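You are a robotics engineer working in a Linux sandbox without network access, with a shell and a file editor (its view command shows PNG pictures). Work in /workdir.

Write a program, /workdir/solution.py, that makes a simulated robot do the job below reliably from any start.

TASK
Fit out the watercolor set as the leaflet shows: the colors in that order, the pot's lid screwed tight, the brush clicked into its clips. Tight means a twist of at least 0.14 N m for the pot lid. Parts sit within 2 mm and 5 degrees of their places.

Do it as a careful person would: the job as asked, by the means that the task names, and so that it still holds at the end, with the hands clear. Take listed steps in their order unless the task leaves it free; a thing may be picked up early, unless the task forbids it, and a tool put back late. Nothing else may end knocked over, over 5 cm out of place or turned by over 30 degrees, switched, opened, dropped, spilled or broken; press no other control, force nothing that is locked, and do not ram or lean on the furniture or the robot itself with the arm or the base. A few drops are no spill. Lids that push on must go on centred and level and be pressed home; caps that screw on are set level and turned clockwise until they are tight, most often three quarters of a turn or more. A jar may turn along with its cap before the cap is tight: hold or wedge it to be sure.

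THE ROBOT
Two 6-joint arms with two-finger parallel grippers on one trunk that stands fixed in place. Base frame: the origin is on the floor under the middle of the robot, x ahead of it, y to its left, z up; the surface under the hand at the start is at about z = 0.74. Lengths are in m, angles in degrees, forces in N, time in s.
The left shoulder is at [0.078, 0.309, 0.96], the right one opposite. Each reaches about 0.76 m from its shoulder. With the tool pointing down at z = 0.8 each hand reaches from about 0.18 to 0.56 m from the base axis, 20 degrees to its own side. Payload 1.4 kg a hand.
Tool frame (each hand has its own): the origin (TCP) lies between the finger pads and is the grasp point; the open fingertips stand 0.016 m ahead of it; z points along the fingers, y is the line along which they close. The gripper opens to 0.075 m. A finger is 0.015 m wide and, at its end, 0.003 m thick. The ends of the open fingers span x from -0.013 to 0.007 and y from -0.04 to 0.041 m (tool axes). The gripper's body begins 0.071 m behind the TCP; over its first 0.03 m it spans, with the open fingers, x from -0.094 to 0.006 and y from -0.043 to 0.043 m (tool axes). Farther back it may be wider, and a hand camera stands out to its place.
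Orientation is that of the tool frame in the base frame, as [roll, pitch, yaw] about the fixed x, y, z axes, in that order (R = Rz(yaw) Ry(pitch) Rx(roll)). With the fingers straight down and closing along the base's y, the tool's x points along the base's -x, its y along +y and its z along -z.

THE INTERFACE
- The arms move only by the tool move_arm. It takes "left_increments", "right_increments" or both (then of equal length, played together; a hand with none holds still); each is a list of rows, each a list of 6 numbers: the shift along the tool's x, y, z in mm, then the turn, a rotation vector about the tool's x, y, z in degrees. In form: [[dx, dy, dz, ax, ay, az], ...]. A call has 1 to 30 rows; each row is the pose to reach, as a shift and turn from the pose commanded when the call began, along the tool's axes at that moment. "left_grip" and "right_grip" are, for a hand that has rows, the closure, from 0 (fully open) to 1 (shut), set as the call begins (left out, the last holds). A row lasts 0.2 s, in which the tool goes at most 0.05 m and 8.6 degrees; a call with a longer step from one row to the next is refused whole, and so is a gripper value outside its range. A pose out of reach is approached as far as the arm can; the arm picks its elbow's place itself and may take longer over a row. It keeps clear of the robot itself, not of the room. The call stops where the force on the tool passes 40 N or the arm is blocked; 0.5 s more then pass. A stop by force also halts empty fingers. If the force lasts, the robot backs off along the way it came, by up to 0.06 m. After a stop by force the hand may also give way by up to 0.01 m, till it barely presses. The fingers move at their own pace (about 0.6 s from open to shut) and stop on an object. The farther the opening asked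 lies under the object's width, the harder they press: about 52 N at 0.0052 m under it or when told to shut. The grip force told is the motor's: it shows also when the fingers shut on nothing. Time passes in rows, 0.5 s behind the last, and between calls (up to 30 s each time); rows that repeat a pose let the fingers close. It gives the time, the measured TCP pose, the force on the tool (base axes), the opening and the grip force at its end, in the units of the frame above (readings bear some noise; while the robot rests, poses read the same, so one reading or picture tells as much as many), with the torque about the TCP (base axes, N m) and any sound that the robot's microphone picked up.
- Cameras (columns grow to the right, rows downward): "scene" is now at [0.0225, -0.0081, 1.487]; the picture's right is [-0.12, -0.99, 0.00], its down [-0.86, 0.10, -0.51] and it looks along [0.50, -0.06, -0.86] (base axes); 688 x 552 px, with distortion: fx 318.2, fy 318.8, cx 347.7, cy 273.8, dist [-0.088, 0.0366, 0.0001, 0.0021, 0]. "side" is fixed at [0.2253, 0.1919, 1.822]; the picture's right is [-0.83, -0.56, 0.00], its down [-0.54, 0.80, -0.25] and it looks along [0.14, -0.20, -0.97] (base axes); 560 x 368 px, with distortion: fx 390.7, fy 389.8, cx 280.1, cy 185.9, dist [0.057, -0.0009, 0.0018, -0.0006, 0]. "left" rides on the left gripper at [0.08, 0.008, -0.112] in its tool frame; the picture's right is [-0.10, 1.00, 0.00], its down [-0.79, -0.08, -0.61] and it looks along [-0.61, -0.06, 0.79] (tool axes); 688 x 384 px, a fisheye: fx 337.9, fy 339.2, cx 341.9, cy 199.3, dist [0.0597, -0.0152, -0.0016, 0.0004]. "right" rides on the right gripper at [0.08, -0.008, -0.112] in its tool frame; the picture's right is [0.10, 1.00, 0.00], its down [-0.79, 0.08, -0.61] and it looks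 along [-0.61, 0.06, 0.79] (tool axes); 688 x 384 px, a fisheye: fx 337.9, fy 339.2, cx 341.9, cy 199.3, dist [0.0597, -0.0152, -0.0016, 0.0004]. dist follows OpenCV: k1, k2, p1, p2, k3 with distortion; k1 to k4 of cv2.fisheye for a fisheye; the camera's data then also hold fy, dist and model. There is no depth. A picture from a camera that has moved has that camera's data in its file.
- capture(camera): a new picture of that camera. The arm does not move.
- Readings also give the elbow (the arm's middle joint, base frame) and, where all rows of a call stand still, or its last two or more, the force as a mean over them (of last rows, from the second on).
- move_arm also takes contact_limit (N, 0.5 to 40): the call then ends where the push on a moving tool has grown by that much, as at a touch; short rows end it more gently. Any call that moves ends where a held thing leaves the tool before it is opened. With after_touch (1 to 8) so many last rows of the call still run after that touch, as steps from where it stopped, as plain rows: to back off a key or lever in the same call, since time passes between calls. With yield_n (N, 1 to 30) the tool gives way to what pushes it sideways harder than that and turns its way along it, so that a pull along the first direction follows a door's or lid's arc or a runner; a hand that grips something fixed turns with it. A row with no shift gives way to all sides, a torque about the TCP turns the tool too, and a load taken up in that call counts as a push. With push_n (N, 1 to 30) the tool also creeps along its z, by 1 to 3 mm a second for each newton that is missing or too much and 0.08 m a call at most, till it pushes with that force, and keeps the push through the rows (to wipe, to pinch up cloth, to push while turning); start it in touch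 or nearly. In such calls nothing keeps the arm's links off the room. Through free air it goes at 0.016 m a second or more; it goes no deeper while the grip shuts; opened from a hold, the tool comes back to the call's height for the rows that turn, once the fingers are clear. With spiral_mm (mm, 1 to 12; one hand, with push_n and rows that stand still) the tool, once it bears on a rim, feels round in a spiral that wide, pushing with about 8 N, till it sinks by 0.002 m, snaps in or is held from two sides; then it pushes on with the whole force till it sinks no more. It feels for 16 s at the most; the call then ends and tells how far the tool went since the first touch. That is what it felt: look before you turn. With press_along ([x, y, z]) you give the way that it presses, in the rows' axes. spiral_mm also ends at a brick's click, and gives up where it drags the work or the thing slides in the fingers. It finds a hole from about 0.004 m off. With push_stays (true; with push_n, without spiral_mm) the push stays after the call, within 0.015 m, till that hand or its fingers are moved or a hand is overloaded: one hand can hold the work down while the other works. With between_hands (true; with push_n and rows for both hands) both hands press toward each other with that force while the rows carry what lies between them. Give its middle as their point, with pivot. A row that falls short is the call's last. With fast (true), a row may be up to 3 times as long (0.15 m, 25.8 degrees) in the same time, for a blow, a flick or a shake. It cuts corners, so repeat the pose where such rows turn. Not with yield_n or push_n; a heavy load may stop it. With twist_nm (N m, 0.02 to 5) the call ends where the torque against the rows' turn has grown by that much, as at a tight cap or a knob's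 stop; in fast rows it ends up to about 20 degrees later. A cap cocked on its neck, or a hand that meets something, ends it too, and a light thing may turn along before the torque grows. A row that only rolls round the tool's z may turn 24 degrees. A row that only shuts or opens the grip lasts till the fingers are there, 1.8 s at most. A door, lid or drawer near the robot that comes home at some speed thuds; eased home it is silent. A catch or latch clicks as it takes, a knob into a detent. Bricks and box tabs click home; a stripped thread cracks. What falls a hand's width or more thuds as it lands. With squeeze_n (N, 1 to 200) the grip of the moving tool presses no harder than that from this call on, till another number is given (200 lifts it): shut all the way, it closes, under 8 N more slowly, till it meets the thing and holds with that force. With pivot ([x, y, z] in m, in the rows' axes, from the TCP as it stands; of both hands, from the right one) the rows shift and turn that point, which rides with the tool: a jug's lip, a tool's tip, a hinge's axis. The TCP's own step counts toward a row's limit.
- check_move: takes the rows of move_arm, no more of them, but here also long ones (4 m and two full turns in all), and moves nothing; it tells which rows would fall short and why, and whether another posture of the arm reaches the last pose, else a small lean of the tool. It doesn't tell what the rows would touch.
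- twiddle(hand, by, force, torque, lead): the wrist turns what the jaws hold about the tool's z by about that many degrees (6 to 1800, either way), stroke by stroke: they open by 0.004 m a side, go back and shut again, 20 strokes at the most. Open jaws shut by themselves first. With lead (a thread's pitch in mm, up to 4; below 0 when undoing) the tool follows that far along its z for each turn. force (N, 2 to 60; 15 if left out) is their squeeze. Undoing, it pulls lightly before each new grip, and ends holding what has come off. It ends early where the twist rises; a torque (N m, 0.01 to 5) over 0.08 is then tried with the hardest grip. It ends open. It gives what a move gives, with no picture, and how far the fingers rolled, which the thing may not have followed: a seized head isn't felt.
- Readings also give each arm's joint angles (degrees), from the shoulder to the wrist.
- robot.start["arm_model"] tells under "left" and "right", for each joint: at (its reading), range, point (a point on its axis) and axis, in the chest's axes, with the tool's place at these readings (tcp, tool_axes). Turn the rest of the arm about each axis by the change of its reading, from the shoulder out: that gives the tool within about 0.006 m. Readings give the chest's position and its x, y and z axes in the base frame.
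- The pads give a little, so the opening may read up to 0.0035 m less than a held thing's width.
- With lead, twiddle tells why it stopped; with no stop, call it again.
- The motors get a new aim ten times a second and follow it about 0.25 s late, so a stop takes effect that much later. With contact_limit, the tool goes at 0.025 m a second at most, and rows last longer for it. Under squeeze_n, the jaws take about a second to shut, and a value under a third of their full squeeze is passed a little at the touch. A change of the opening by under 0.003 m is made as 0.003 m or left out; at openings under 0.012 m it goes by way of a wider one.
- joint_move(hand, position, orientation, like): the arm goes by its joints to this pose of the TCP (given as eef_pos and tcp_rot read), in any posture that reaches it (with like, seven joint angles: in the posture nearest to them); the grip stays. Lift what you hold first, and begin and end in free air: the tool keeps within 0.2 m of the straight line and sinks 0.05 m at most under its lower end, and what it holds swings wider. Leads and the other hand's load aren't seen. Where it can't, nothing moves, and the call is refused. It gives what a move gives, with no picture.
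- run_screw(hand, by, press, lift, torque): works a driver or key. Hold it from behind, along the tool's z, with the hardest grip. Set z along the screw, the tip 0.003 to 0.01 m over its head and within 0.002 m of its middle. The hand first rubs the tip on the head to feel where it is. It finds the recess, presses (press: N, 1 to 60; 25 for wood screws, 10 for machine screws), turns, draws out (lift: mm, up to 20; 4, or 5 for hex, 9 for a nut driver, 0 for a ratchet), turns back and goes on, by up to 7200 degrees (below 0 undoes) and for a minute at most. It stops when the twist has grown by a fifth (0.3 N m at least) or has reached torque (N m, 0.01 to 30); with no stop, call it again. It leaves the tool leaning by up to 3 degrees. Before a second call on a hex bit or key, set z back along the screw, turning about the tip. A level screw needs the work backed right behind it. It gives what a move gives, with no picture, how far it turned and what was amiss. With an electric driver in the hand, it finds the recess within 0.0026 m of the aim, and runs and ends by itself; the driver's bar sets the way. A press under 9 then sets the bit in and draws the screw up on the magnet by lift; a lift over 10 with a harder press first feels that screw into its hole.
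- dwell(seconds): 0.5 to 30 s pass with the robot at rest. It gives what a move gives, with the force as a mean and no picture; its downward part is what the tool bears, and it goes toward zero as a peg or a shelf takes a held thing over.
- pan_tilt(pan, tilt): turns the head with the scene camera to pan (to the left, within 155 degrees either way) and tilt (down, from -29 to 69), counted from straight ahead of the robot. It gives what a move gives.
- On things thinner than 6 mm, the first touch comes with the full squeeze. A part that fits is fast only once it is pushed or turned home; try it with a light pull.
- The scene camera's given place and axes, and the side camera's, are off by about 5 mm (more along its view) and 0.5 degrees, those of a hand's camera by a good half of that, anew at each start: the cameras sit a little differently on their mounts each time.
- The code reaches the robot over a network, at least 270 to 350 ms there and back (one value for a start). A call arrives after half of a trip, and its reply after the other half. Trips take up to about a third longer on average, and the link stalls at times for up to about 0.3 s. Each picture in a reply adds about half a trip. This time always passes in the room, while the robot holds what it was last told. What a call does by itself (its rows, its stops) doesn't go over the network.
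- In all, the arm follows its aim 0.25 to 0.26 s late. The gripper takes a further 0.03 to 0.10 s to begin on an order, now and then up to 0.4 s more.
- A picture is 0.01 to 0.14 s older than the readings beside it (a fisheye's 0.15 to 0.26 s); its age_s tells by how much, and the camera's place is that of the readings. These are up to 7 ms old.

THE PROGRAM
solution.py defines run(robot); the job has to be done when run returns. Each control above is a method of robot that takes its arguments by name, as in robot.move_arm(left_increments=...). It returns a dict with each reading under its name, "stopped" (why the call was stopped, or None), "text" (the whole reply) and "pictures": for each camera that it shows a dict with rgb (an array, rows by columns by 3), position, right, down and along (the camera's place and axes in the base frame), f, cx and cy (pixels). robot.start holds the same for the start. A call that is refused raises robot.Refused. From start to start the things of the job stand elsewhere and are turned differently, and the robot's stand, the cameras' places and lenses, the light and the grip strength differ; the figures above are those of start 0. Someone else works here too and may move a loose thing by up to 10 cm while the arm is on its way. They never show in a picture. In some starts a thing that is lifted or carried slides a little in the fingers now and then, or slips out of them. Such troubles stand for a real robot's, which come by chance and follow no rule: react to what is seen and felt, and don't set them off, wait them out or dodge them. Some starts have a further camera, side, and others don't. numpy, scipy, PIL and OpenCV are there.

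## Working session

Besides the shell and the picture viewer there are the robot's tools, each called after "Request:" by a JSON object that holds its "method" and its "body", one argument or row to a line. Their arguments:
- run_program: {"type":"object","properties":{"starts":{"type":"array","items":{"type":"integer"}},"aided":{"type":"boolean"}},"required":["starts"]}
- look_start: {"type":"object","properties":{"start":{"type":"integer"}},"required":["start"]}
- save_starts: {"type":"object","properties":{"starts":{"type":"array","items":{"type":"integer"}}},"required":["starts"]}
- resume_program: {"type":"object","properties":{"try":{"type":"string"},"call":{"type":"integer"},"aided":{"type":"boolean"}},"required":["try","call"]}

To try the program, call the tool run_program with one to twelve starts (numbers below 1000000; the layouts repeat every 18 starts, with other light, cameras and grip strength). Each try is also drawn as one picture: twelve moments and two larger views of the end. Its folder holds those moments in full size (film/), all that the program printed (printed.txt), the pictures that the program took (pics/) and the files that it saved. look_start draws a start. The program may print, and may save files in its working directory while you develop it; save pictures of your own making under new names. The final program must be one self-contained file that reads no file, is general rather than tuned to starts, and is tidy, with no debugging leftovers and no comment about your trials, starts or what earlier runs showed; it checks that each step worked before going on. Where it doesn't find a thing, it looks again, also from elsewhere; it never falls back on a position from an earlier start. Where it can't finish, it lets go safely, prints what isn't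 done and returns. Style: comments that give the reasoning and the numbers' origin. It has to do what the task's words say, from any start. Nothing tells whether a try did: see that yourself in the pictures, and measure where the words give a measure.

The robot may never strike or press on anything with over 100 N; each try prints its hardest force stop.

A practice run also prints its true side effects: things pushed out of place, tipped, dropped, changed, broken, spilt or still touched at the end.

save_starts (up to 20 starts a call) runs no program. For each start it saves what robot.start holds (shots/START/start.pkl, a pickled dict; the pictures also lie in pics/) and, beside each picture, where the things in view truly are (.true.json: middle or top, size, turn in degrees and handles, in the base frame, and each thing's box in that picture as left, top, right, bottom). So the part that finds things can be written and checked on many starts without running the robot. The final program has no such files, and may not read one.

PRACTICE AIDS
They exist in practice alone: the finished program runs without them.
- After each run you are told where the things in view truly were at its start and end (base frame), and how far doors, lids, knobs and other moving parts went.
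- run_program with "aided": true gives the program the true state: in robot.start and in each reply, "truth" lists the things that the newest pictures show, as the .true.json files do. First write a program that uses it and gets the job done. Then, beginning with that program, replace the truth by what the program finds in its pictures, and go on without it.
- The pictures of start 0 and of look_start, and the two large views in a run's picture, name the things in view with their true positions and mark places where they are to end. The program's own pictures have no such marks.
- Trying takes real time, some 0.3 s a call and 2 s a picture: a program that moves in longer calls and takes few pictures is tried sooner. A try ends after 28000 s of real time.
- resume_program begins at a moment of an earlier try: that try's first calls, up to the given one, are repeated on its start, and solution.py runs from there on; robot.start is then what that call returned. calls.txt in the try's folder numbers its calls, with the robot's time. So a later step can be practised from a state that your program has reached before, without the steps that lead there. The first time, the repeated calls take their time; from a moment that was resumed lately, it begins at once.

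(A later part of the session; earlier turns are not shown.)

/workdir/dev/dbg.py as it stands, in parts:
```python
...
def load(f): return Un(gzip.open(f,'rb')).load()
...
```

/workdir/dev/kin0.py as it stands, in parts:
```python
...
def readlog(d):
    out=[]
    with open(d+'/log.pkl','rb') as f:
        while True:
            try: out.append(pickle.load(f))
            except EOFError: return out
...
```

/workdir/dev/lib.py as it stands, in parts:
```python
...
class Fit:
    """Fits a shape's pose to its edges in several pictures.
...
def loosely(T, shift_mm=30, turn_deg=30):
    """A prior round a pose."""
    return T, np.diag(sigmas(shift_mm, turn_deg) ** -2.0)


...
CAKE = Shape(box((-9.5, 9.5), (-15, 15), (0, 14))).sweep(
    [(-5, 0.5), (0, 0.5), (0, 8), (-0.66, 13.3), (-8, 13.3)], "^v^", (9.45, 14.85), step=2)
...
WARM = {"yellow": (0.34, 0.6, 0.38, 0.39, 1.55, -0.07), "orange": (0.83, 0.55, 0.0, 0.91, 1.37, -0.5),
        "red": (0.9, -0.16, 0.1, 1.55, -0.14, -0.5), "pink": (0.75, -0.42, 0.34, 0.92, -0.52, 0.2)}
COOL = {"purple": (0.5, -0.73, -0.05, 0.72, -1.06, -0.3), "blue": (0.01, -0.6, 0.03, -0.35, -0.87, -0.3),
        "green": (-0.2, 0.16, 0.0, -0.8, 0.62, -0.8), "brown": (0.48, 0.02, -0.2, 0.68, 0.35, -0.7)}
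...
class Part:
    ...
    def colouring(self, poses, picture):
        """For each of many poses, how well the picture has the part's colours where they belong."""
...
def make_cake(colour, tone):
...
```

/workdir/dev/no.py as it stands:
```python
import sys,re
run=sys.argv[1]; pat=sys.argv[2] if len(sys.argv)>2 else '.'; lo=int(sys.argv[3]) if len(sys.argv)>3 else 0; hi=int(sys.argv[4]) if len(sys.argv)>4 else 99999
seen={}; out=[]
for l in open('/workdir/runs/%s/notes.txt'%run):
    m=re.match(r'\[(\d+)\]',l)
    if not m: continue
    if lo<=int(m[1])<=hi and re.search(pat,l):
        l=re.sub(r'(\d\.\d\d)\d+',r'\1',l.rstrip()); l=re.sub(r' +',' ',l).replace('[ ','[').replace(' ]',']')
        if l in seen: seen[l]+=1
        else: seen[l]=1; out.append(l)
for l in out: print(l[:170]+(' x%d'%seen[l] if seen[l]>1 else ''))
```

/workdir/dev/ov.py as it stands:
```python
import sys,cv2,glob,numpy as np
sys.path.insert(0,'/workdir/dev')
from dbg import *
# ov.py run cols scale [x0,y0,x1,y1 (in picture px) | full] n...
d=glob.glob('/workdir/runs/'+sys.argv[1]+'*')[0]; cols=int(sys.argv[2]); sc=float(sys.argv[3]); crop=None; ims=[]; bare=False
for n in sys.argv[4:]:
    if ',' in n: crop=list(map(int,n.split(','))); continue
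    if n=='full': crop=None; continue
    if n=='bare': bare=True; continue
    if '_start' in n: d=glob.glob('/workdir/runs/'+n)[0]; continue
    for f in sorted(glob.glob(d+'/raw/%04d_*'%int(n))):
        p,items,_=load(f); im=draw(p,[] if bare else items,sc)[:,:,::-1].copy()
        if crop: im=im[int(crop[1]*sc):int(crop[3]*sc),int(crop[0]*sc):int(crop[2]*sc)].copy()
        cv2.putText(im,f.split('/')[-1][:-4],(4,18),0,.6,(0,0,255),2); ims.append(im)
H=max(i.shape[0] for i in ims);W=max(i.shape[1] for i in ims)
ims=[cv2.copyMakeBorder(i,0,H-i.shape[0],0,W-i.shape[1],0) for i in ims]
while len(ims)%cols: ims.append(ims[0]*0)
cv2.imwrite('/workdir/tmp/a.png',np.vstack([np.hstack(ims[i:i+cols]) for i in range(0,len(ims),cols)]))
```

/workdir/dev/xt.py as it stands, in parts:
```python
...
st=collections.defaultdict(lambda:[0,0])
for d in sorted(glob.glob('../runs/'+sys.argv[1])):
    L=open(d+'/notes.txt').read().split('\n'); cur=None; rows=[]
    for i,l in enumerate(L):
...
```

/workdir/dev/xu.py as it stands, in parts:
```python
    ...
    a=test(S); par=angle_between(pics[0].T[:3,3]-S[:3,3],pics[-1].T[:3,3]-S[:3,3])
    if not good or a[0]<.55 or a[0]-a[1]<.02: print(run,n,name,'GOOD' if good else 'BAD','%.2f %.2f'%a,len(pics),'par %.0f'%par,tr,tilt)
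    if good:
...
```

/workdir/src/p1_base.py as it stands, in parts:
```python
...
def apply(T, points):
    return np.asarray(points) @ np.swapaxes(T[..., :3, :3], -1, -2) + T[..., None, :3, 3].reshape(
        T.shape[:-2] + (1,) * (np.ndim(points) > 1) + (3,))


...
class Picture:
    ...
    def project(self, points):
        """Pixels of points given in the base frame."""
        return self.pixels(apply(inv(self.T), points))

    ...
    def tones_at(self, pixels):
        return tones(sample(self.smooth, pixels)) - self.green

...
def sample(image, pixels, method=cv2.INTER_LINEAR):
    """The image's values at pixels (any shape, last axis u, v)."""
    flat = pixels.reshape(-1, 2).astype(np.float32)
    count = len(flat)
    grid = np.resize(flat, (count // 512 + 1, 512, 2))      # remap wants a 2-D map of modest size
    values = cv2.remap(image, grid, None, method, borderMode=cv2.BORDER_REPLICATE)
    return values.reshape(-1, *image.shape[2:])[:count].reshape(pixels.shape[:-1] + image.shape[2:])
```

View /workdir/tmp/a.png

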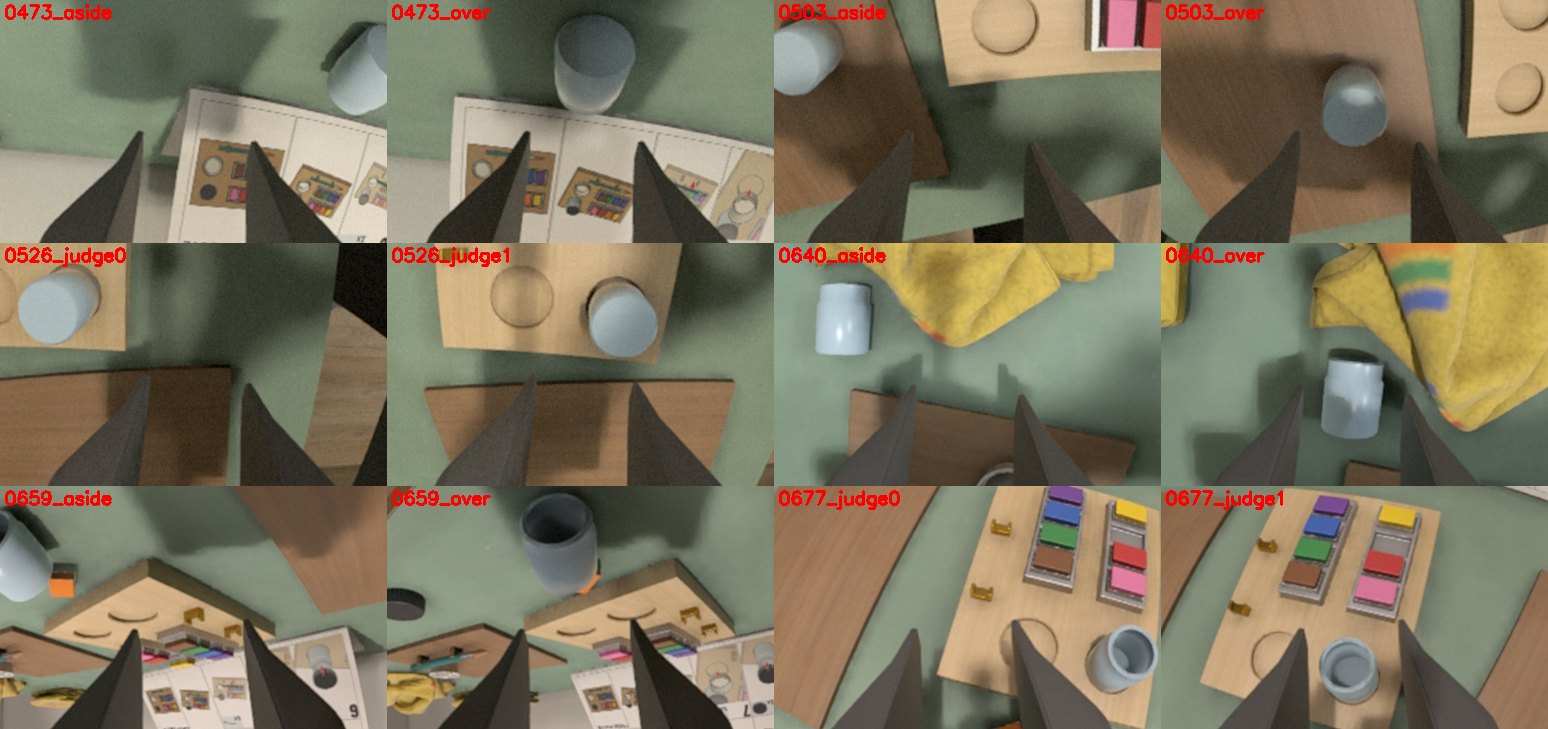

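```bash
cd /workdir/dev; cat > xv.py <<'E'
"""cake identity in inspect and judge pictures"""
from dbg import *
import glob,sys,re
cakes=[make_cake(*c) for c in {**WARM,**COOL}.items()]; names=[c.name.split()[0] for c in cakes]
rows=[]
for d in sorted(glob.glob('../runs/'+sys.argv[1])):
    for l in open(d+'/notes.txt'):
        m=re.match(r'\[(\d+)\] (inspect|JUDGE) (\w+) cake',l)
        if not m: continue
        fs=sorted(glob.glob(d+'/raw/%04d_%s'%(int(m[1]),'[ao]*' if m[2]=='inspect' else 'judge*')))
        if len(fs)!=2: continue
        F=[load(f) for f in fs]; pics=[f[0] for f in F]; it=F[0][1][0]; i=names.index(m[3])
        f=Fit(CAKE,it[1],pics,loosely(it[1],1,1),(2,),it[2]); last=f.hits[-1][0]/(f.hits[-1][1]+3); first=f.hits[0][0]/(f.hits[0][1]+3)
        C=np.array([[c.colouring(f.T[None],p)[0] for p in pics] for c in cakes]); own=C[i].copy(); C[i]=0; j=C.sum(1).argmax()
        rows.append((m[2]=='inspect',f.support,last,own.mean(),C[j].sum()/(own.sum()+1e-3)))
        if rows[-1][-1]>.85 or own.mean()<.3 or min(last,f.support)<.45: print(d[-7:].strip('_'),m[1],m[2][0],m[3],'sup %.2f %.2f own %.2f %.2f'%(first,last,*own),names[j],'%.2f %.2f'%tuple(C[j]))
A=np.array(rows); np.set_printoptions(precision=2); print(len(A),np.percentile(A[:,1:],[1,5,25,50,95],axis=0).T)
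E
OMP_NUM_THREADS=1 python xv.py '023*'
```

```text
start0 186 i yellow sup 0.52 0.43 own 0.84 0.63 orange 0.12 0.15
start12 331 i purple sup 0.36 0.32 own 0.58 0.27 green 0.08 0.00
start12 344 i purple sup 0.30 0.16 own 0.84 0.00 green 0.00 0.11
start12 378 i purple sup 0.15 0.63 own 0.00 0.91 pink 0.01 0.10
start12 382 i purple sup 0.35 0.22 own 0.79 0.00 brown 0.01 0.10
start12 395 i purple sup 0.78 0.22 own 0.86 0.00 green 0.01 0.18
start12 409 i purple sup 0.49 0.06 own 0.85 0.00 green 0.01 0.20
start12 423 i purple sup 0.70 0.09 own 0.87 0.00 brown 0.00 0.22
start12 436 i purple sup 0.60 0.12 own 0.83 0.00 green 0.00 0.19
start12 450 i purple sup 0.72 0.09 own 0.84 0.00 green 0.00 0.16
start12 464 i purple sup 0.59 0.15 own 0.85 0.00 brown 0.00 0.22
start12 478 i purple sup 0.77 0.08 own 0.84 0.00 brown 0.00 0.24
start13 326 i orange sup 0.28 0.70 own 0.84 0.92 yellow 0.09 0.12
start13 346 i orange sup 0.21 0.78 own 0.82 0.89 yellow 0.09 0.08
start14 134 i blue sup 0.25 0.13 own 0.88 0.00 brown 0.00 0.66
start15 181 J yellow sup 0.73 0.41 own 0.96 0.90 orange 0.07 0.11
start15 225 i orange sup 0.19 0.26 own 0.80 0.16 brown 0.06 0.17
start17 154 i orange sup 0.23 0.71 own 0.83 0.95 yellow 0.06 0.06
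start4 138 i yellow sup 0.40 0.43 own 0.26 0.12 orange 0.02 0.02
start4 157 i yellow sup 0.66 0.73 own 0.31 0.13 orange 0.05 0.04
start4 177 i yellow sup 0.64 0.72 own 0.29 0.13 orange 0.05 0.04
start4 197 i yellow sup 0.35 0.39 own 0.27 0.20 orange 0.02 0.04
start4 215 i yellow sup 0.66 0.74 own 0.23 0.08 orange 0.05 0.02
start6 326 i pink sup 0.05 0.22 own 0.00 0.01 green 0.09 0.08
start6 349 i pink sup 0.04 0.11 own 0.00 0.00 green 0.18 0.16
start9 518 i blue sup 0.18 0.69 own 0.71 0.76 purple 0.01 0.05
start9 530 i blue sup 0.17 0.66 own 0.37 0.80 purple 0.00 0.06
270 [[0.21 0.43 0.58 0.68 0.79]
 [0.09 0.35 0.69 0.73 0.82]
 [0.18 0.42 0.75 0.86 0.93]
 [0.   0.01 0.06 0.12 0.4 ]]
```

```bash
cd /workdir/dev; grep -n "def tones" -A12 ../src/p1_base.py | head -40; grep -n "def worth" -A14 ../src/p1_base.py; python - <<'E'
from dbg import *
np.set_printoptions(precision=2)
for f in ('4/raw/0157_aside','4/raw/0157_over','0/raw/0186_over'):
    p,it,_=load('../runs/023_start%s.pkl'%f); u=p.project(apply(it[0][1],np.array([[0,0,.0133],[.004,.008,.0133]]))); print(sample(p.smooth,u),p.tones_at(u),p.green)
E
```

```text
220:    def tones_at(self, pixels):
221-        return tones(sample(self.smooth, pixels)) - self.green
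222-
223-    @cached_property
224-    def grain(self):
225-        """Edge strength (0 to 1) times the cosine and sine of twice its direction, for each pixel."""
226-        light = np.log(cv2.GaussianBlur(self.smooth, (0, 0), 0.8) + 15)
227-        gx, gy = (cv2.Sobel(light, cv2.CV_32F, dx, 1 - dx) / 8 for dx in (1, 0))
228-        xx, yy, xy = (gx * gx).sum(2), (gy * gy).sum(2), (gx * gy).sum(2)
229-        return np.dstack([xx - yy, 2 * xy]) / (xx + yy + 0.05 ** 2)[..., None]
230-
231-    def cover(self, points, mask, grow=0):
232-        """Marks the convex hull of points (camera's frame) in a mask."""
--
240:def tones(rgb):
241-    """Log red over green, log green over blue and log lightness. Shadows hardly change the first two."""
242-    light = np.log(np.maximum(rgb, 0) + 3.0)
243-    return np.stack([light[..., 0] - light[..., 1], light[..., 1] - light[..., 2], light.mean(-1)], -1)
244-
245-
246-def sample(image, pixels, method=cv2.INTER_LINEAR):
247-    """The image's values at pixels (any shape, last axis u, v)."""
248-    flat = pixels.reshape(-1, 2).astype(np.float32)
249-    count = len(flat)
250-    grid = np.resize(flat, (count // 512 + 1, 512, 2))      # remap wants a 2-D map of modest size
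251-    values = cv2.remap(image, grid, None, method, borderMode=cv2.BORDER_REPLICATE)
252-    return values.reshape(-1, *image.shape[2:])[:count].reshape(pixels.shape[:-1] + image.shape[2:])
203:    def worth(self, spots, T=None):
204-        """How well a hand's camera (where it was, or at T) shows each spot: 1 from 0.25 m straight above."""
205-        T = self.T if T is None else T
206-        pixels = self.pixels(apply(inv(T), spots))
207-        sight = T[:3, 3] - spots
208-        distance = np.linalg.norm(sight, axis=-1)
209-        in_view = self.shows(pixels, 20) & (sample(self.open_view, pixels) > 0.5)
210-        return in_view * sight[:, 2] / distance * 0.25 / np.maximum(distance, 0.2)
211-
212-    @cached_property
213-    def open_view(self):
214-        """1 at the pixels that don't show the gripper."""
215-        mask = self.border.copy()
216-        for T, solid in self.robot:
217-            self.cover(apply(T, solid.outline), mask, grow=3)
[[203.97 159.89  14.43]
 [202.77 156.42  13.36]] [[ 0.37  1.98 -0.19]
 [ 0.39  2.02 -0.22]] [-0.13  0.26  4.62]
[[122.06  94.04   5.18]
 [124.95  97.04   6.2 ]] [[ 0.39  2.21 -0.79]
 [ 0.38  2.13 -0.73]] [-0.13  0.26  4.62]
[[103.9   79.61  25.05]
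 [ 61.91  46.72  22.36]] [[ 0.43  0.96 -0.66]
 [ 0.44  0.56 -1.03]] [-0.17  0.12  4.8 ]
```

```bash
cd /workdir/dev; cat > xw.py <<'E'
import glob,re,sys,numpy as np,collections
np.set_printoptions(precision=1,suppress=True,linewidth=200)
D=collections.defaultdict(list); H=collections.defaultdict(list)
for d in sorted(glob.glob('../runs/'+sys.argv[1])):
    L=open(d+'/notes.txt').read().split('\n')
    for i,l in enumerate(L):
        m=re.match(r'\[(\d+)\] PLAN (.*) (left|right) w (\d+) lean (\S+) (\S+)',l)
        if m: kind=m[2].split()[-1] if 'closed' not in m[2] else 'jar'
        m=re.match(r'\[(\d+)\] in hand (\S+) (\S+)',l)
        if m: H[kind].append(float(m[3]))
        m=re.match(r'\[(\d+)\] level +\[(.*?)\]',l)
        if m: lev=np.array(m[2].split(),float)
        m=re.match(r'\[(\d+)\] sight (\S+)/(\d+)',l)
        if m: sg=(float(m[2]),int(m[3]))
        m=re.match(r'\[(\d+)\] set +\[(.*)\]',l)
        t=m and re.match(r'.*TRUE .*? \[(.*?)\] tilt (\d+) yaw (\S+)',L[i+1])
        if t:
            tr=np.array(t[1].split(),float); s=np.array(m[2].split(),float); ok=tr[2]<3.6 and np.abs(tr[:2]).max()<2.6
            D[kind,ok].append((lev[2],s[2],np.abs(s[:2]).max(),np.abs(lev[:2]).max(),*sg))
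for k,v in sorted(D.items()):
    v=np.array(v); P=[0,5,50,95,100]; print(k,len(v),'levz',np.percentile(v[:,0],P),'setz',np.percentile(v[:,1],P),'setxy',np.percentile(v[:,2],P),'levxy',np.percentile(v[:,3],P))
np.set_printoptions(precision=2)
for k,v in H.items(): print(k,len(v),np.percentile(v,[0,2,5,20,50]))
E
python xw.py '023*'
```

```text
('cake', np.False_) 56 levz [-0.2  2.5  5.5 10.9 12.1] setz [ 0.8  3.5  5.5 12.2 13.1] setxy [0.1 0.6 2.8 5.9 8.1] levxy [0.4 0.8 2.7 5.3 7.6]
('cake', np.True_) 85 levz [-2.9 -0.9  1.2  3.7  8.8] setz [-3.  -0.4  1.1  3.4  9.6] setxy [0.2 0.5 1.4 3.  4.5] levxy [0.2 0.4 1.2 2.3 3.2]
('dish', np.True_) 4 levz [0.3 0.4 1.  2.1 2.3] setz [0.9 0.9 1.6 2.4 2.5] setxy [0.5 0.6 0.9 1.3 1.4] levxy [0.2 0.2 0.8 1.3 1.3]
('jar', np.True_) 3 levz [0.9 0.9 1.1 2.5 2.7] setz [1.  1.  1.3 3.3 3.5] setxy [0.4 0.4 0.5 1.2 1.3] levxy [0.5 0.5 0.9 2.2 2.4]
('lid', np.True_) 9 levz [-1.1 -0.8  2.1  4.   4.2] setz [-0.4 -0.2  2.1  4.6  4.7] setxy [0.6 0.7 1.  1.2 1.3] levxy [0.3 0.4 1.7 2.2 2.3]
('pot', np.True_) 7 levz [-0.3 -0.3  0.4  1.5  1.8] setz [-0.5 -0.4  0.   2.1  2.2] setxy [0.1 0.2 1.1 2.7 2.8] levxy [0.6 0.7 1.4 3.1 3.1]
('rack', np.False_) 9 levz [3.9 4.4 6.1 7.4 7.4] setz [4.5 5.  7.3 8.9 8.9] setxy [1.4 1.4 2.6 5.  5.1] levxy [0.4 0.8 1.9 3.7 3.8]
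('rack', np.True_) 28 levz [-3.6 -1.1  1.   2.7  3.3] setz [-1.2 -1.   1.1  2.7  4.1] setxy [0.2 0.3 0.9 4.7 6.3] levxy [0.1 0.2 1.1 4.9 5.6]
rack 125 [0.44 0.48 0.5  0.55 0.61]
cake 509 [0.25 0.49 0.52 0.61 0.69]
pot 26 [0.28 0.29 0.3  0.47 0.65]
lid 98 [0.5  0.58 0.63 0.7  0.76]
jar 10 [0.71 0.72 0.72 0.75 0.79]
dish 12 [0.47 0.5  0.55 0.61 0.62]
brush 16 [0.62 0.62 0.63 0.66 0.7 ]
```

```bash
cd /workdir/dev; python no.py 023_start9 'press|clips|TRUE|stopped|TROUBLE|PLAN|JUDGE br|UNDONE' 835 900 | cut -c1-150 | head -24; for s in 0 6 17; do python no.py 023_start$s 'press |in clips' | cut -c1-110; done; python no.py 023_start0 'twist' | cut -c1-60 | awk 'NR%3==1' | tr '\n' ' ' | cut -c1-900
```

```text
[846] in clips 0.55 [-0.1 0.2 0.1] [-0.3 -0.1 -2.8]
[846] TRUE brush [0.4 0.6 1.] tilt 0 yaw 0.0 [0.76, 0.77]
[847] press 10 [4.1, 3.5, 11.0] None [-0.7 -0.3 -3.3]
[848] press 15 [-0.7, -1.7, 14.6] None [-1.3 -0.6 -5.6]
[849] press 20 [-2.6, -2.7, 19.2] None [-2.2 -1.3 -7.]
[850] press 25 [-4.6, -4.0, 24.1] None [-3.8 -2.3 -10.3]
[851] right stopped: stopped in row 4 (right hand): the arm was blocked; the commanded pose is now the measured one []
[851] TROUBLE the arm was stopped
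[935] in clips 0.52 [-0.5 0.6 -0.3] [-0.3 -0.6 -0.8]
[936] press 10 [-3.7, -2.9, 7.7] snap [0.6 -0.3 -1.8]
[937] press 15 [-1.3, -1.3, 13.4] None [1. -0.1 -2.7]
[827] in clips 0.56 [-0.9 0.1 1.6] [-1.3 0. -1.1]
[834] in clips 0.56 [-1.2 -0.1 2.3] [-2. 0.3 -2.8]
[841] in clips 0.58 [-0.7 -0.4 0.6] [-1.7 -1. 0.3]
[842] press 10 [1.1, 1.5, 7.5] None [-0.4 -0.2 -3.8]
[843] press 15 [3.0, 1.3, 12.3] None [-0.7 -0.4 -4.9]
[844] press 20 [1.5, -0.8, 16.8] None [-0.9 -0.5 -5.1]
[845] press 25 [0.5, 0.4, 21.8] None [-1.1 -0.7 -6.]
[846] press 30 [-0.7, -0.1, 26.5] None [-3.1 -1.5 -8.1]
[847] press 35 [2.0, 0.8, 28.1] None [-5.1 -2.2 -16.]
[786] in clips 0.58 [-0.2 -0.6 2.1] [-0.9 -0.8 -2.5]
[790] in clips 0.59 [0.7 -0.1 -1.] [0.8 -0. 0.4]
[794] in clips 0.58 [0.1 -0.5 0.1] [0.2 -0.5 -0.6]
[795] press 10 [1.7, 0.6, 7.7] None [-0.9 -0.2 -2.3]
[796] press 15 [-0.4, -0.7, 12.6] snap [-0.9 -0.2 -3.4]
[797] press 20 [-3.8, -0.4, 16.8] None [-1.1 -0.2 -4.1]
[875] twist 66.3 lag -2.14 torque 0.15 None [-0.2, -1.2, 0.9 
```

```bash
cd /workdir/dev; python - <<'E'
import kin0
for s in (0,6,9,17):
    L=kin0.readlog('/workdir/runs/023_start%d'%s)
    print(s,[(r['n'],r['heard']) for nm,kw,r in L if isinstance(r,dict) and r.get('heard')])
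E
python no.py 023_start0 'settle|clips|TRUE|JUDGE br' 815 856 | cut -c1-120;  python no.py 023_start9 'settle|clips|TRUE' 830 846 | cut -c1-120; grep -a "heard\|snap\|clip" ../runs/023_start0/printed.txt | head -3; python no.py 023_start0 'twist' | sed 's/\[[-0-9., ]*\]//g; s/None//; s/twist//; s/lag.*torque//' | tr '\n' ';' | cut -c1-600
```

```text
0 [(936, 'snap')]
6 []
9 [(845, 'snap')]
17 [(796, 'snap')]
[835] settle [-1.3 -0.1 -1.5]
[836] settle [-1.1 0.2 -1.5]
[837] settle [-0.9 0.5 0.9]
[846] TRUE closed pot [0.2 0.3 0.7] tilt 1 yaw 16.0 [0.75, 0.8]
[853] TRUE closed pot [0.3 -0.7 0.7] tilt 0 yaw 15.0 [0.75, 0.79]
[833] settle [1.4 1.3 2.4]
[834] settle [1. 0.9 0.1]
[841] settle [-1.1 -1.9 -1.4]
[842] settle [-0.9 -0.4 -1.5]
[843] settle [-0.3 -1.2 -0.8]
[844] settle [-0.3 0.5 -0.6]
[846] in clips 0.55 [-0.1 0.2 0.1] [-0.3 -0.1 -2.8]
[846] TRUE brush [0.4 0.6 1.] tilt 0 yaw 0.0 [0.76, 0.77]
  66.3  0.15   0.03;  60.6  0.29   0.03;  54.9  0.33   0.03;
```

```bash
cd /workdir/dev; python no.py 023_start6 'PLAN br|settle|clips|TRUE br|JUDGE br|in hand|closed' 800 870 | cut -c1-130; python no.py 023_start17 'TRUE br' | cut -c1-130;  python no.py 023_start0 'TRUE br' | cut -c1-130; python ov.py 023_start6 3 1.6 bare 200,40,520,240 841 $(python no.py 023_start6 'JUDGE br' | head -1 | sed 's/^\[\([0-9]*\)\].*/\1/') 023_start17 794 $(python no.py 023_start17 'JUDGE br' | head -1 | sed 's/^\[\([0-9]*\)\].*/\1/')
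```

```text
[802] in hand 0.67 0.62 [-0.1 -0. 0.2 0.1 0.1 0.]
[809] PLAN brush right w 10 lean 8 8 cost 0.3 last
[814] settle [-0.3 -1. 2.2]
[815] settle [-1.7 1.8 -0.2]
[817] closed 8.7 of 10 [1.5 -0.3 -0.3 -0.5 -0.1 -0.5]
[818] in hand 0.54 0.69 [0.1 0.3 -0.7 -0.1 -0. 0.2]
[821] in hand 0.56 0.69 [-0. 0. 0. -0. -0.1 -0.1]
[822] settle [0.4 -0. 2.7]
[823] settle [1.5 0.9 0.1]
[824] settle [-1.4 1. -0.8]
[825] settle [0.3 -1.2 -1.9]
[827] in hand 0.57 0.65 [-0.2 0. 0.6 -0. -0.2 -0.1]
[827] in clips 0.56 [-0.9 0.1 1.6] [-1.3 0. -1.1]
[827] TRUE brush [-1.2 -0.8 2.] tilt 7 yaw 0.0 [0.76, 0.77]
[829] settle [-2.7 -1.6 0.]
[830] settle [4. 1.4 2.5]
[831] settle [-1.1 -1.1 -2.]
[832] settle [1.1 0.8 2.7]
[834] in hand 0.56 0.62 [-0.4 0. 0.3 -0. -0.3 -0.]
[834] in clips 0.56 [-1.2 -0.1 2.3] [-2. 0.3 -2.8]
[834] TRUE brush [-2.2 -1. 1.] tilt 7 yaw 0.0 [0.76, 0.77]
[836] settle [-0.3 -1.7 -0.2]
[837] settle [-0.5 -0.3 -3.]
[838] settle [0.9 1. -0.3]
[839] settle [-4.4 -1.1 -6.4]
[841] in hand 0.54 0.63 [-0.2 -0. 0.6 0. -0.3 -0.]
[841] in clips 0.58 [-0.7 -0.4 0.6] [-1.7 -1. 0.3]
[841] TRUE brush [-2.2 -1. 4.] tilt 7 yaw 0.0 [0.76, 0.77]
[847] TRUE brush [-2.2 -1. 1.] tilt 11 yaw 0.0 [0.76, 0.77]
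[855] JUDGE brush seated 0.67/0.70 free 0.69/0.73 rise 0.2 [-1. 0.4 2.5 0.5 0.8 0.] [-0.8 0.4 1.8 0.6 1.1 -0.9]
[855] TRUE brush [-1.3 0.1 1.] tilt 11 yaw 0.0 [0.76, 0.77]
[864] JUDGE brown cake seated 0.73/0.67 free 0.80/0.79 rise 21.2 [3.1 1.6 19.5 -3.8 -4.2 1.] [0.3 -0.3 0.2 0. 0. 0.3]
[864] TRUE brown cake [0.8 -1.1 0.3] tilt 0 yaw -1.0 [0.76, 0.77]
[864] JUDGE closed pot seated 0.82/0.82 free 0.73/0.63 rise -1.6 [3.3 2.9 -2.8 2.1 -2.7 -0.] [0.4 0.6 0.1 0. 0.2 -0.]
[864] TRUE closed pot [-0.4 -0.3 1.1] tilt 0 yaw -24.0 [0.75, 0.79]
[864] JUDGE brush seated 0.54/0.40 free 0.73/0.77 rise -0.5 [-0.9 -0.3 -0.6 -0.6 -0.5 0.] [-0.4 -0.2 -0.8 -0.6 -0.2 25.6]
[864] TRUE brush [-1.3 0.1 1.] tilt 11 yaw 0.0 [0.76, 0.77]
[378] TRUE brown cake [9.4 3.2 7.7] tilt 19 yaw 0.0 [0.76, 0.78]
[384] TRUE brown cake [9.4 3.2 7.7] tilt 19 yaw 0.0 [0.76, 0.78]
[390] TRUE brown cake [5.4 0.1 5.7] tilt 18 yaw 0.0 [0.76, 0.78]
[396] TRUE brown cake [5.4 0.1 5.7] tilt 18 yaw 0.0 [0.76, 0.78]
[403] TRUE brown cake [3.5 0.7 3.7] tilt 20 yaw 0.0 [0.76, 0.78]
[420] TRUE brown cake [1. -0.8 1.7] tilt 3 yaw 0.0 [0.76, 0.77]
[427] TRUE brown cake [1. -0.8 0.7] tilt 0 yaw 0.0 [0.76, 0.77]
[445] TRUE brown cake [-0.9 -0.2 0.7] tilt 1 yaw 0.0 [0.76, 0.77]
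[451] TRUE brown cake [-0.9 -0.2 0.7] tilt 1 yaw 0.0 [0.76, 0.77]
[457] TRUE brown cake [-0.9 -0.2 0.7] tilt 1 yaw 0.0 [0.76, 0.77]
[463] TRUE brown cake [-0.9 -0.2 0.7] tilt 0 yaw 0.0 [0.76, 0.77]
[486] TRUE brown cake [0.3 0.5 0.7] tilt 0 yaw -1.0 [0.76, 0.77]
[493] TRUE brown cake [0.3 0.5 0.7] tilt 0 yaw -1.0 [0.76, 0.77]
[786] TRUE brush [-2. -0.1 1.] tilt 11 yaw 0.0 [0.76, 0.77]
[790] TRUE brush [0.2 0.4 4.] tilt 11 yaw 1.0 [0.76, 0.77]
[794] TRUE brush [-0.8 0.6 3.] tilt 11 yaw 0.0 [0.76, 0.77]
[797] TRUE brush [-0.8 0.6 1.] tilt 11 yaw 0.0 [0.76, 0.77]
[805] TRUE brush [0.2 0.4 1.] tilt 11 yaw 0.0 [0.76, 0.77]
[814] TRUE brown cake [-0.1 -0.2 0.6] tilt 0 yaw 0.0 [0.76, 0.77]
[814] TRUE brush [0.2 0.4 1.] tilt 11 yaw 0.0 [0.76, 0.77]
[390] TRUE brown cake [-0.4 2.1 4.2] tilt 1 yaw -1.0 [0.76, 0.77]
[396] TRUE brown cake [-0.4 1.1 2.2] tilt 2 yaw 0.0 [0.76, 0.77]
[403] TRUE brown cake [-0.4 0.1 0.2] tilt 0 yaw 0.0 [0.76, 0.77]
[430] TRUE brown cake [0.6 -0.9 1.2] tilt 3 yaw -1.0 [0.76, 0.77]
[437] TRUE brown cake [-0.4 -0.9 0.2] tilt 0 yaw -1.0 [0.76, 0.77]
[935] TRUE brush [1.1 -0.2 1.] tilt 7 yaw 0.0 [0.76, 0.77]
[937] TRUE brush [0.1 -0.2 1.] tilt 7 yaw 0.0 [0.76, 0.77]
[945] TRUE brush [0.1 -0.2 1.] tilt 7 yaw 0.0 [0.76, 0.77]
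[954] TRUE brown cake [-0.3 -0.6 -0.1] tilt 0 yaw -1.0 [0.76, 0.77]
[954] TRUE brush [0.1 -0.2 1.] tilt 7 yaw 0.0 [0.76, 0.77]
```

View /workdir/tmp/a.png

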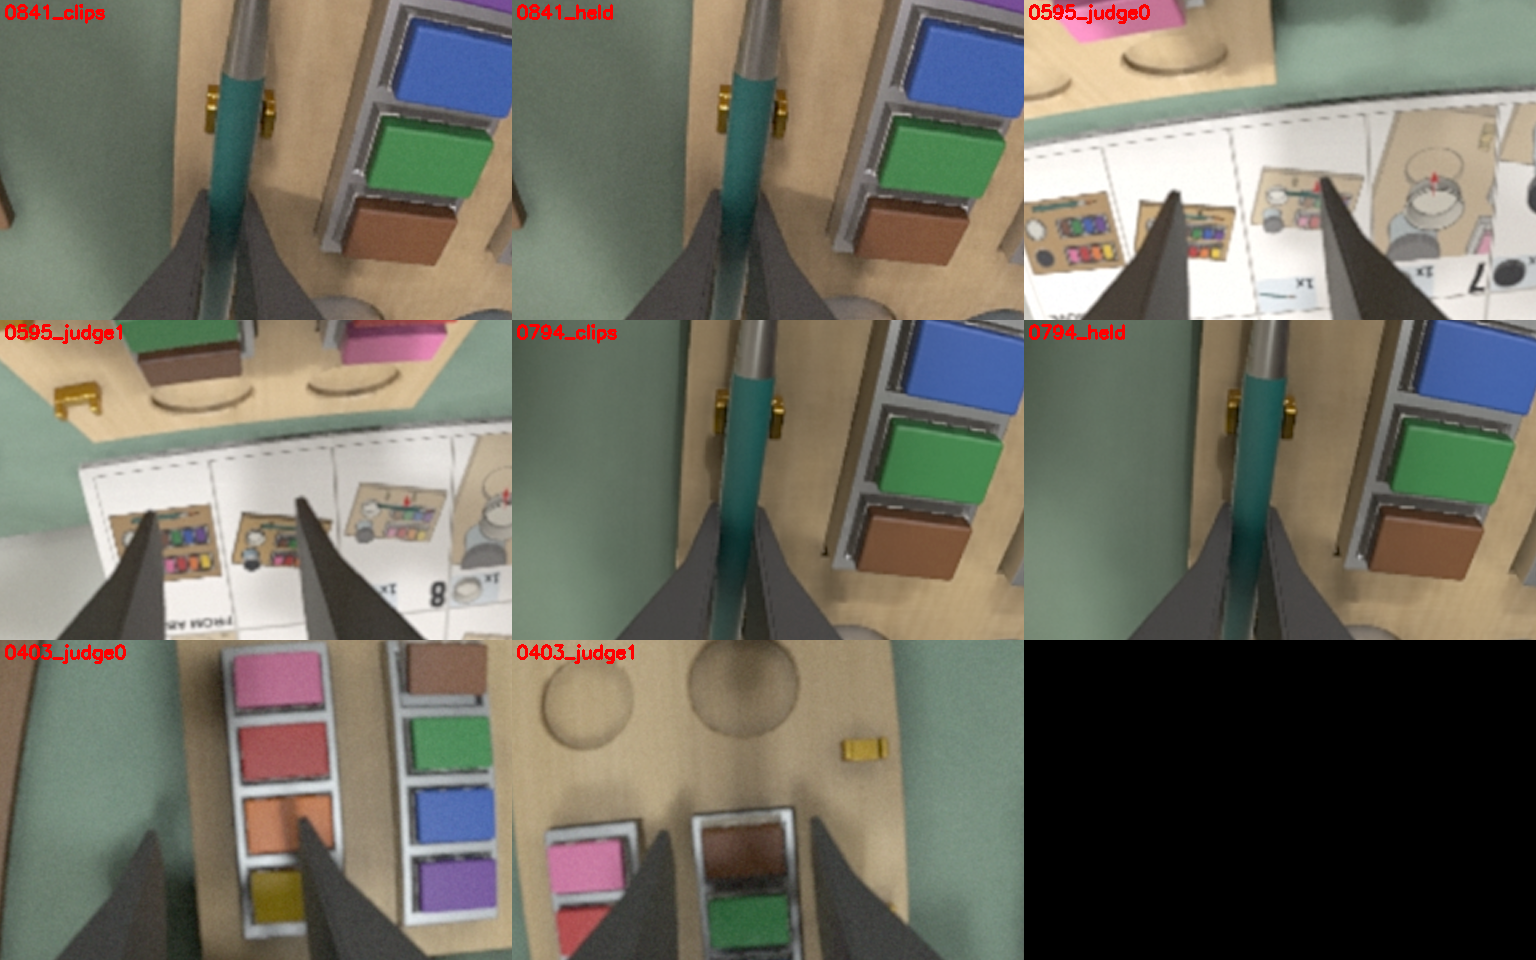

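```bash
cd /workdir/dev; python - <<'E'
from dbg import *
import kin0
for s,ns in ((13,(326,346)),(17,(154,500)),(9,(518,530)),(14,(134,)),(15,(225,)),(2,(562,594,607))):
    L={r['n']:(nm,kw,r) for nm,kw,r in kin0.readlog('/workdir/runs/023_start%d'%s) if isinstance(r,dict) and 'n' in r}
    for n in ns:
        out=[]
        for k in (n-5,n-4,n-3,n-1):
            nm,kw,r=L[k]
            if nm=='move_arm':
                a='left' if 'left_increments' in kw else 'right'; out.append((k,np.delete(r[a+'_joint angles'],2).round().astype(int).tolist()))
        print(s,n,out)
E
python ov.py 023_start13 4 0.55 326 023_start17 154 500 023_start9 518 023_start14 134 023_start15 225
```

```text
13 326 [(321, [37, 39, 106, 1, 87, -5]), (322, [36, 35, 104, 7, 87, -5]), (323, [29, 42, 94, 7, 83, -11]), (325, [36, 34, 111, -4, 87, -5])]
13 346 [(341, [31, 41, 104, 5, 65, -41]), (342, [31, 37, 102, 10, 65, -42]), (343, [42, 34, 105, 13, 73, -33]), (345, [33, 39, 96, 20, 70, -42])]
17 154 [(150, [28, 59, 50, 71, 91, -46]), (151, [-6, 67, 41, 72, 91, -1]), (153, [6, 67, 41, 72, 91, 11])]
17 500 [(495, [-50, 4, 102, 73, 91, 3]), (497, [-7, 42, 89, 46, 72, 98]), (499, [-1, 67, 42, 65, 72, 104])]
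9 518 [(513, [30, 56, 57, 26, 111, 29]), (515, [10, 59, 59, 19, 104, 20]), (517, [19, 74, 36, 31, 109, 28])]
9 530 [(525, [20, 75, 35, 28, 110, 29]), (526, [20, 73, 32, 33, 110, 29]), (527, [13, 50, 78, 1, 110, 21]), (529, [21, 64, 57, 11, 114, 27])]
14 134 [(129, [-52, 2, 103, 71, 92, 0]), (131, [22, 26, 115, 37, 89, 44]), (133, [14, 13, 135, 30, 89, 36])]
15 225 [(220, [15, 73, 48, 22, 88, -2]), (221, [15, 71, 48, 25, 88, -2]), (222, [6, 75, 32, 32, 82, -8]), (224, [15, 67, 57, 17, 88, -2])]
2 562 [(557, [19, 82, 33, 16, 110, 21]), (558, [20, 82, 31, 17, 110, 21]), (559, [19, 82, 32, 17, 110, 21]), (561, [19, 82, 30, 18, 110, 21])]
2 594 [(590, [20, 84, 30, 20, 113, 23]), (591, [20, 84, 30, 20, 113, 23]), (593, [20, 84, 30, 20, 113, 23])]
2 607 [(602, [20, 80, 34, 17, 113, 23]), (603, [20, 80, 35, 17, 113, 23]), (604, [20, 80, 35, 17, 113, 23]), (606, [20, 80, 34, 18, 113, 23])]
```

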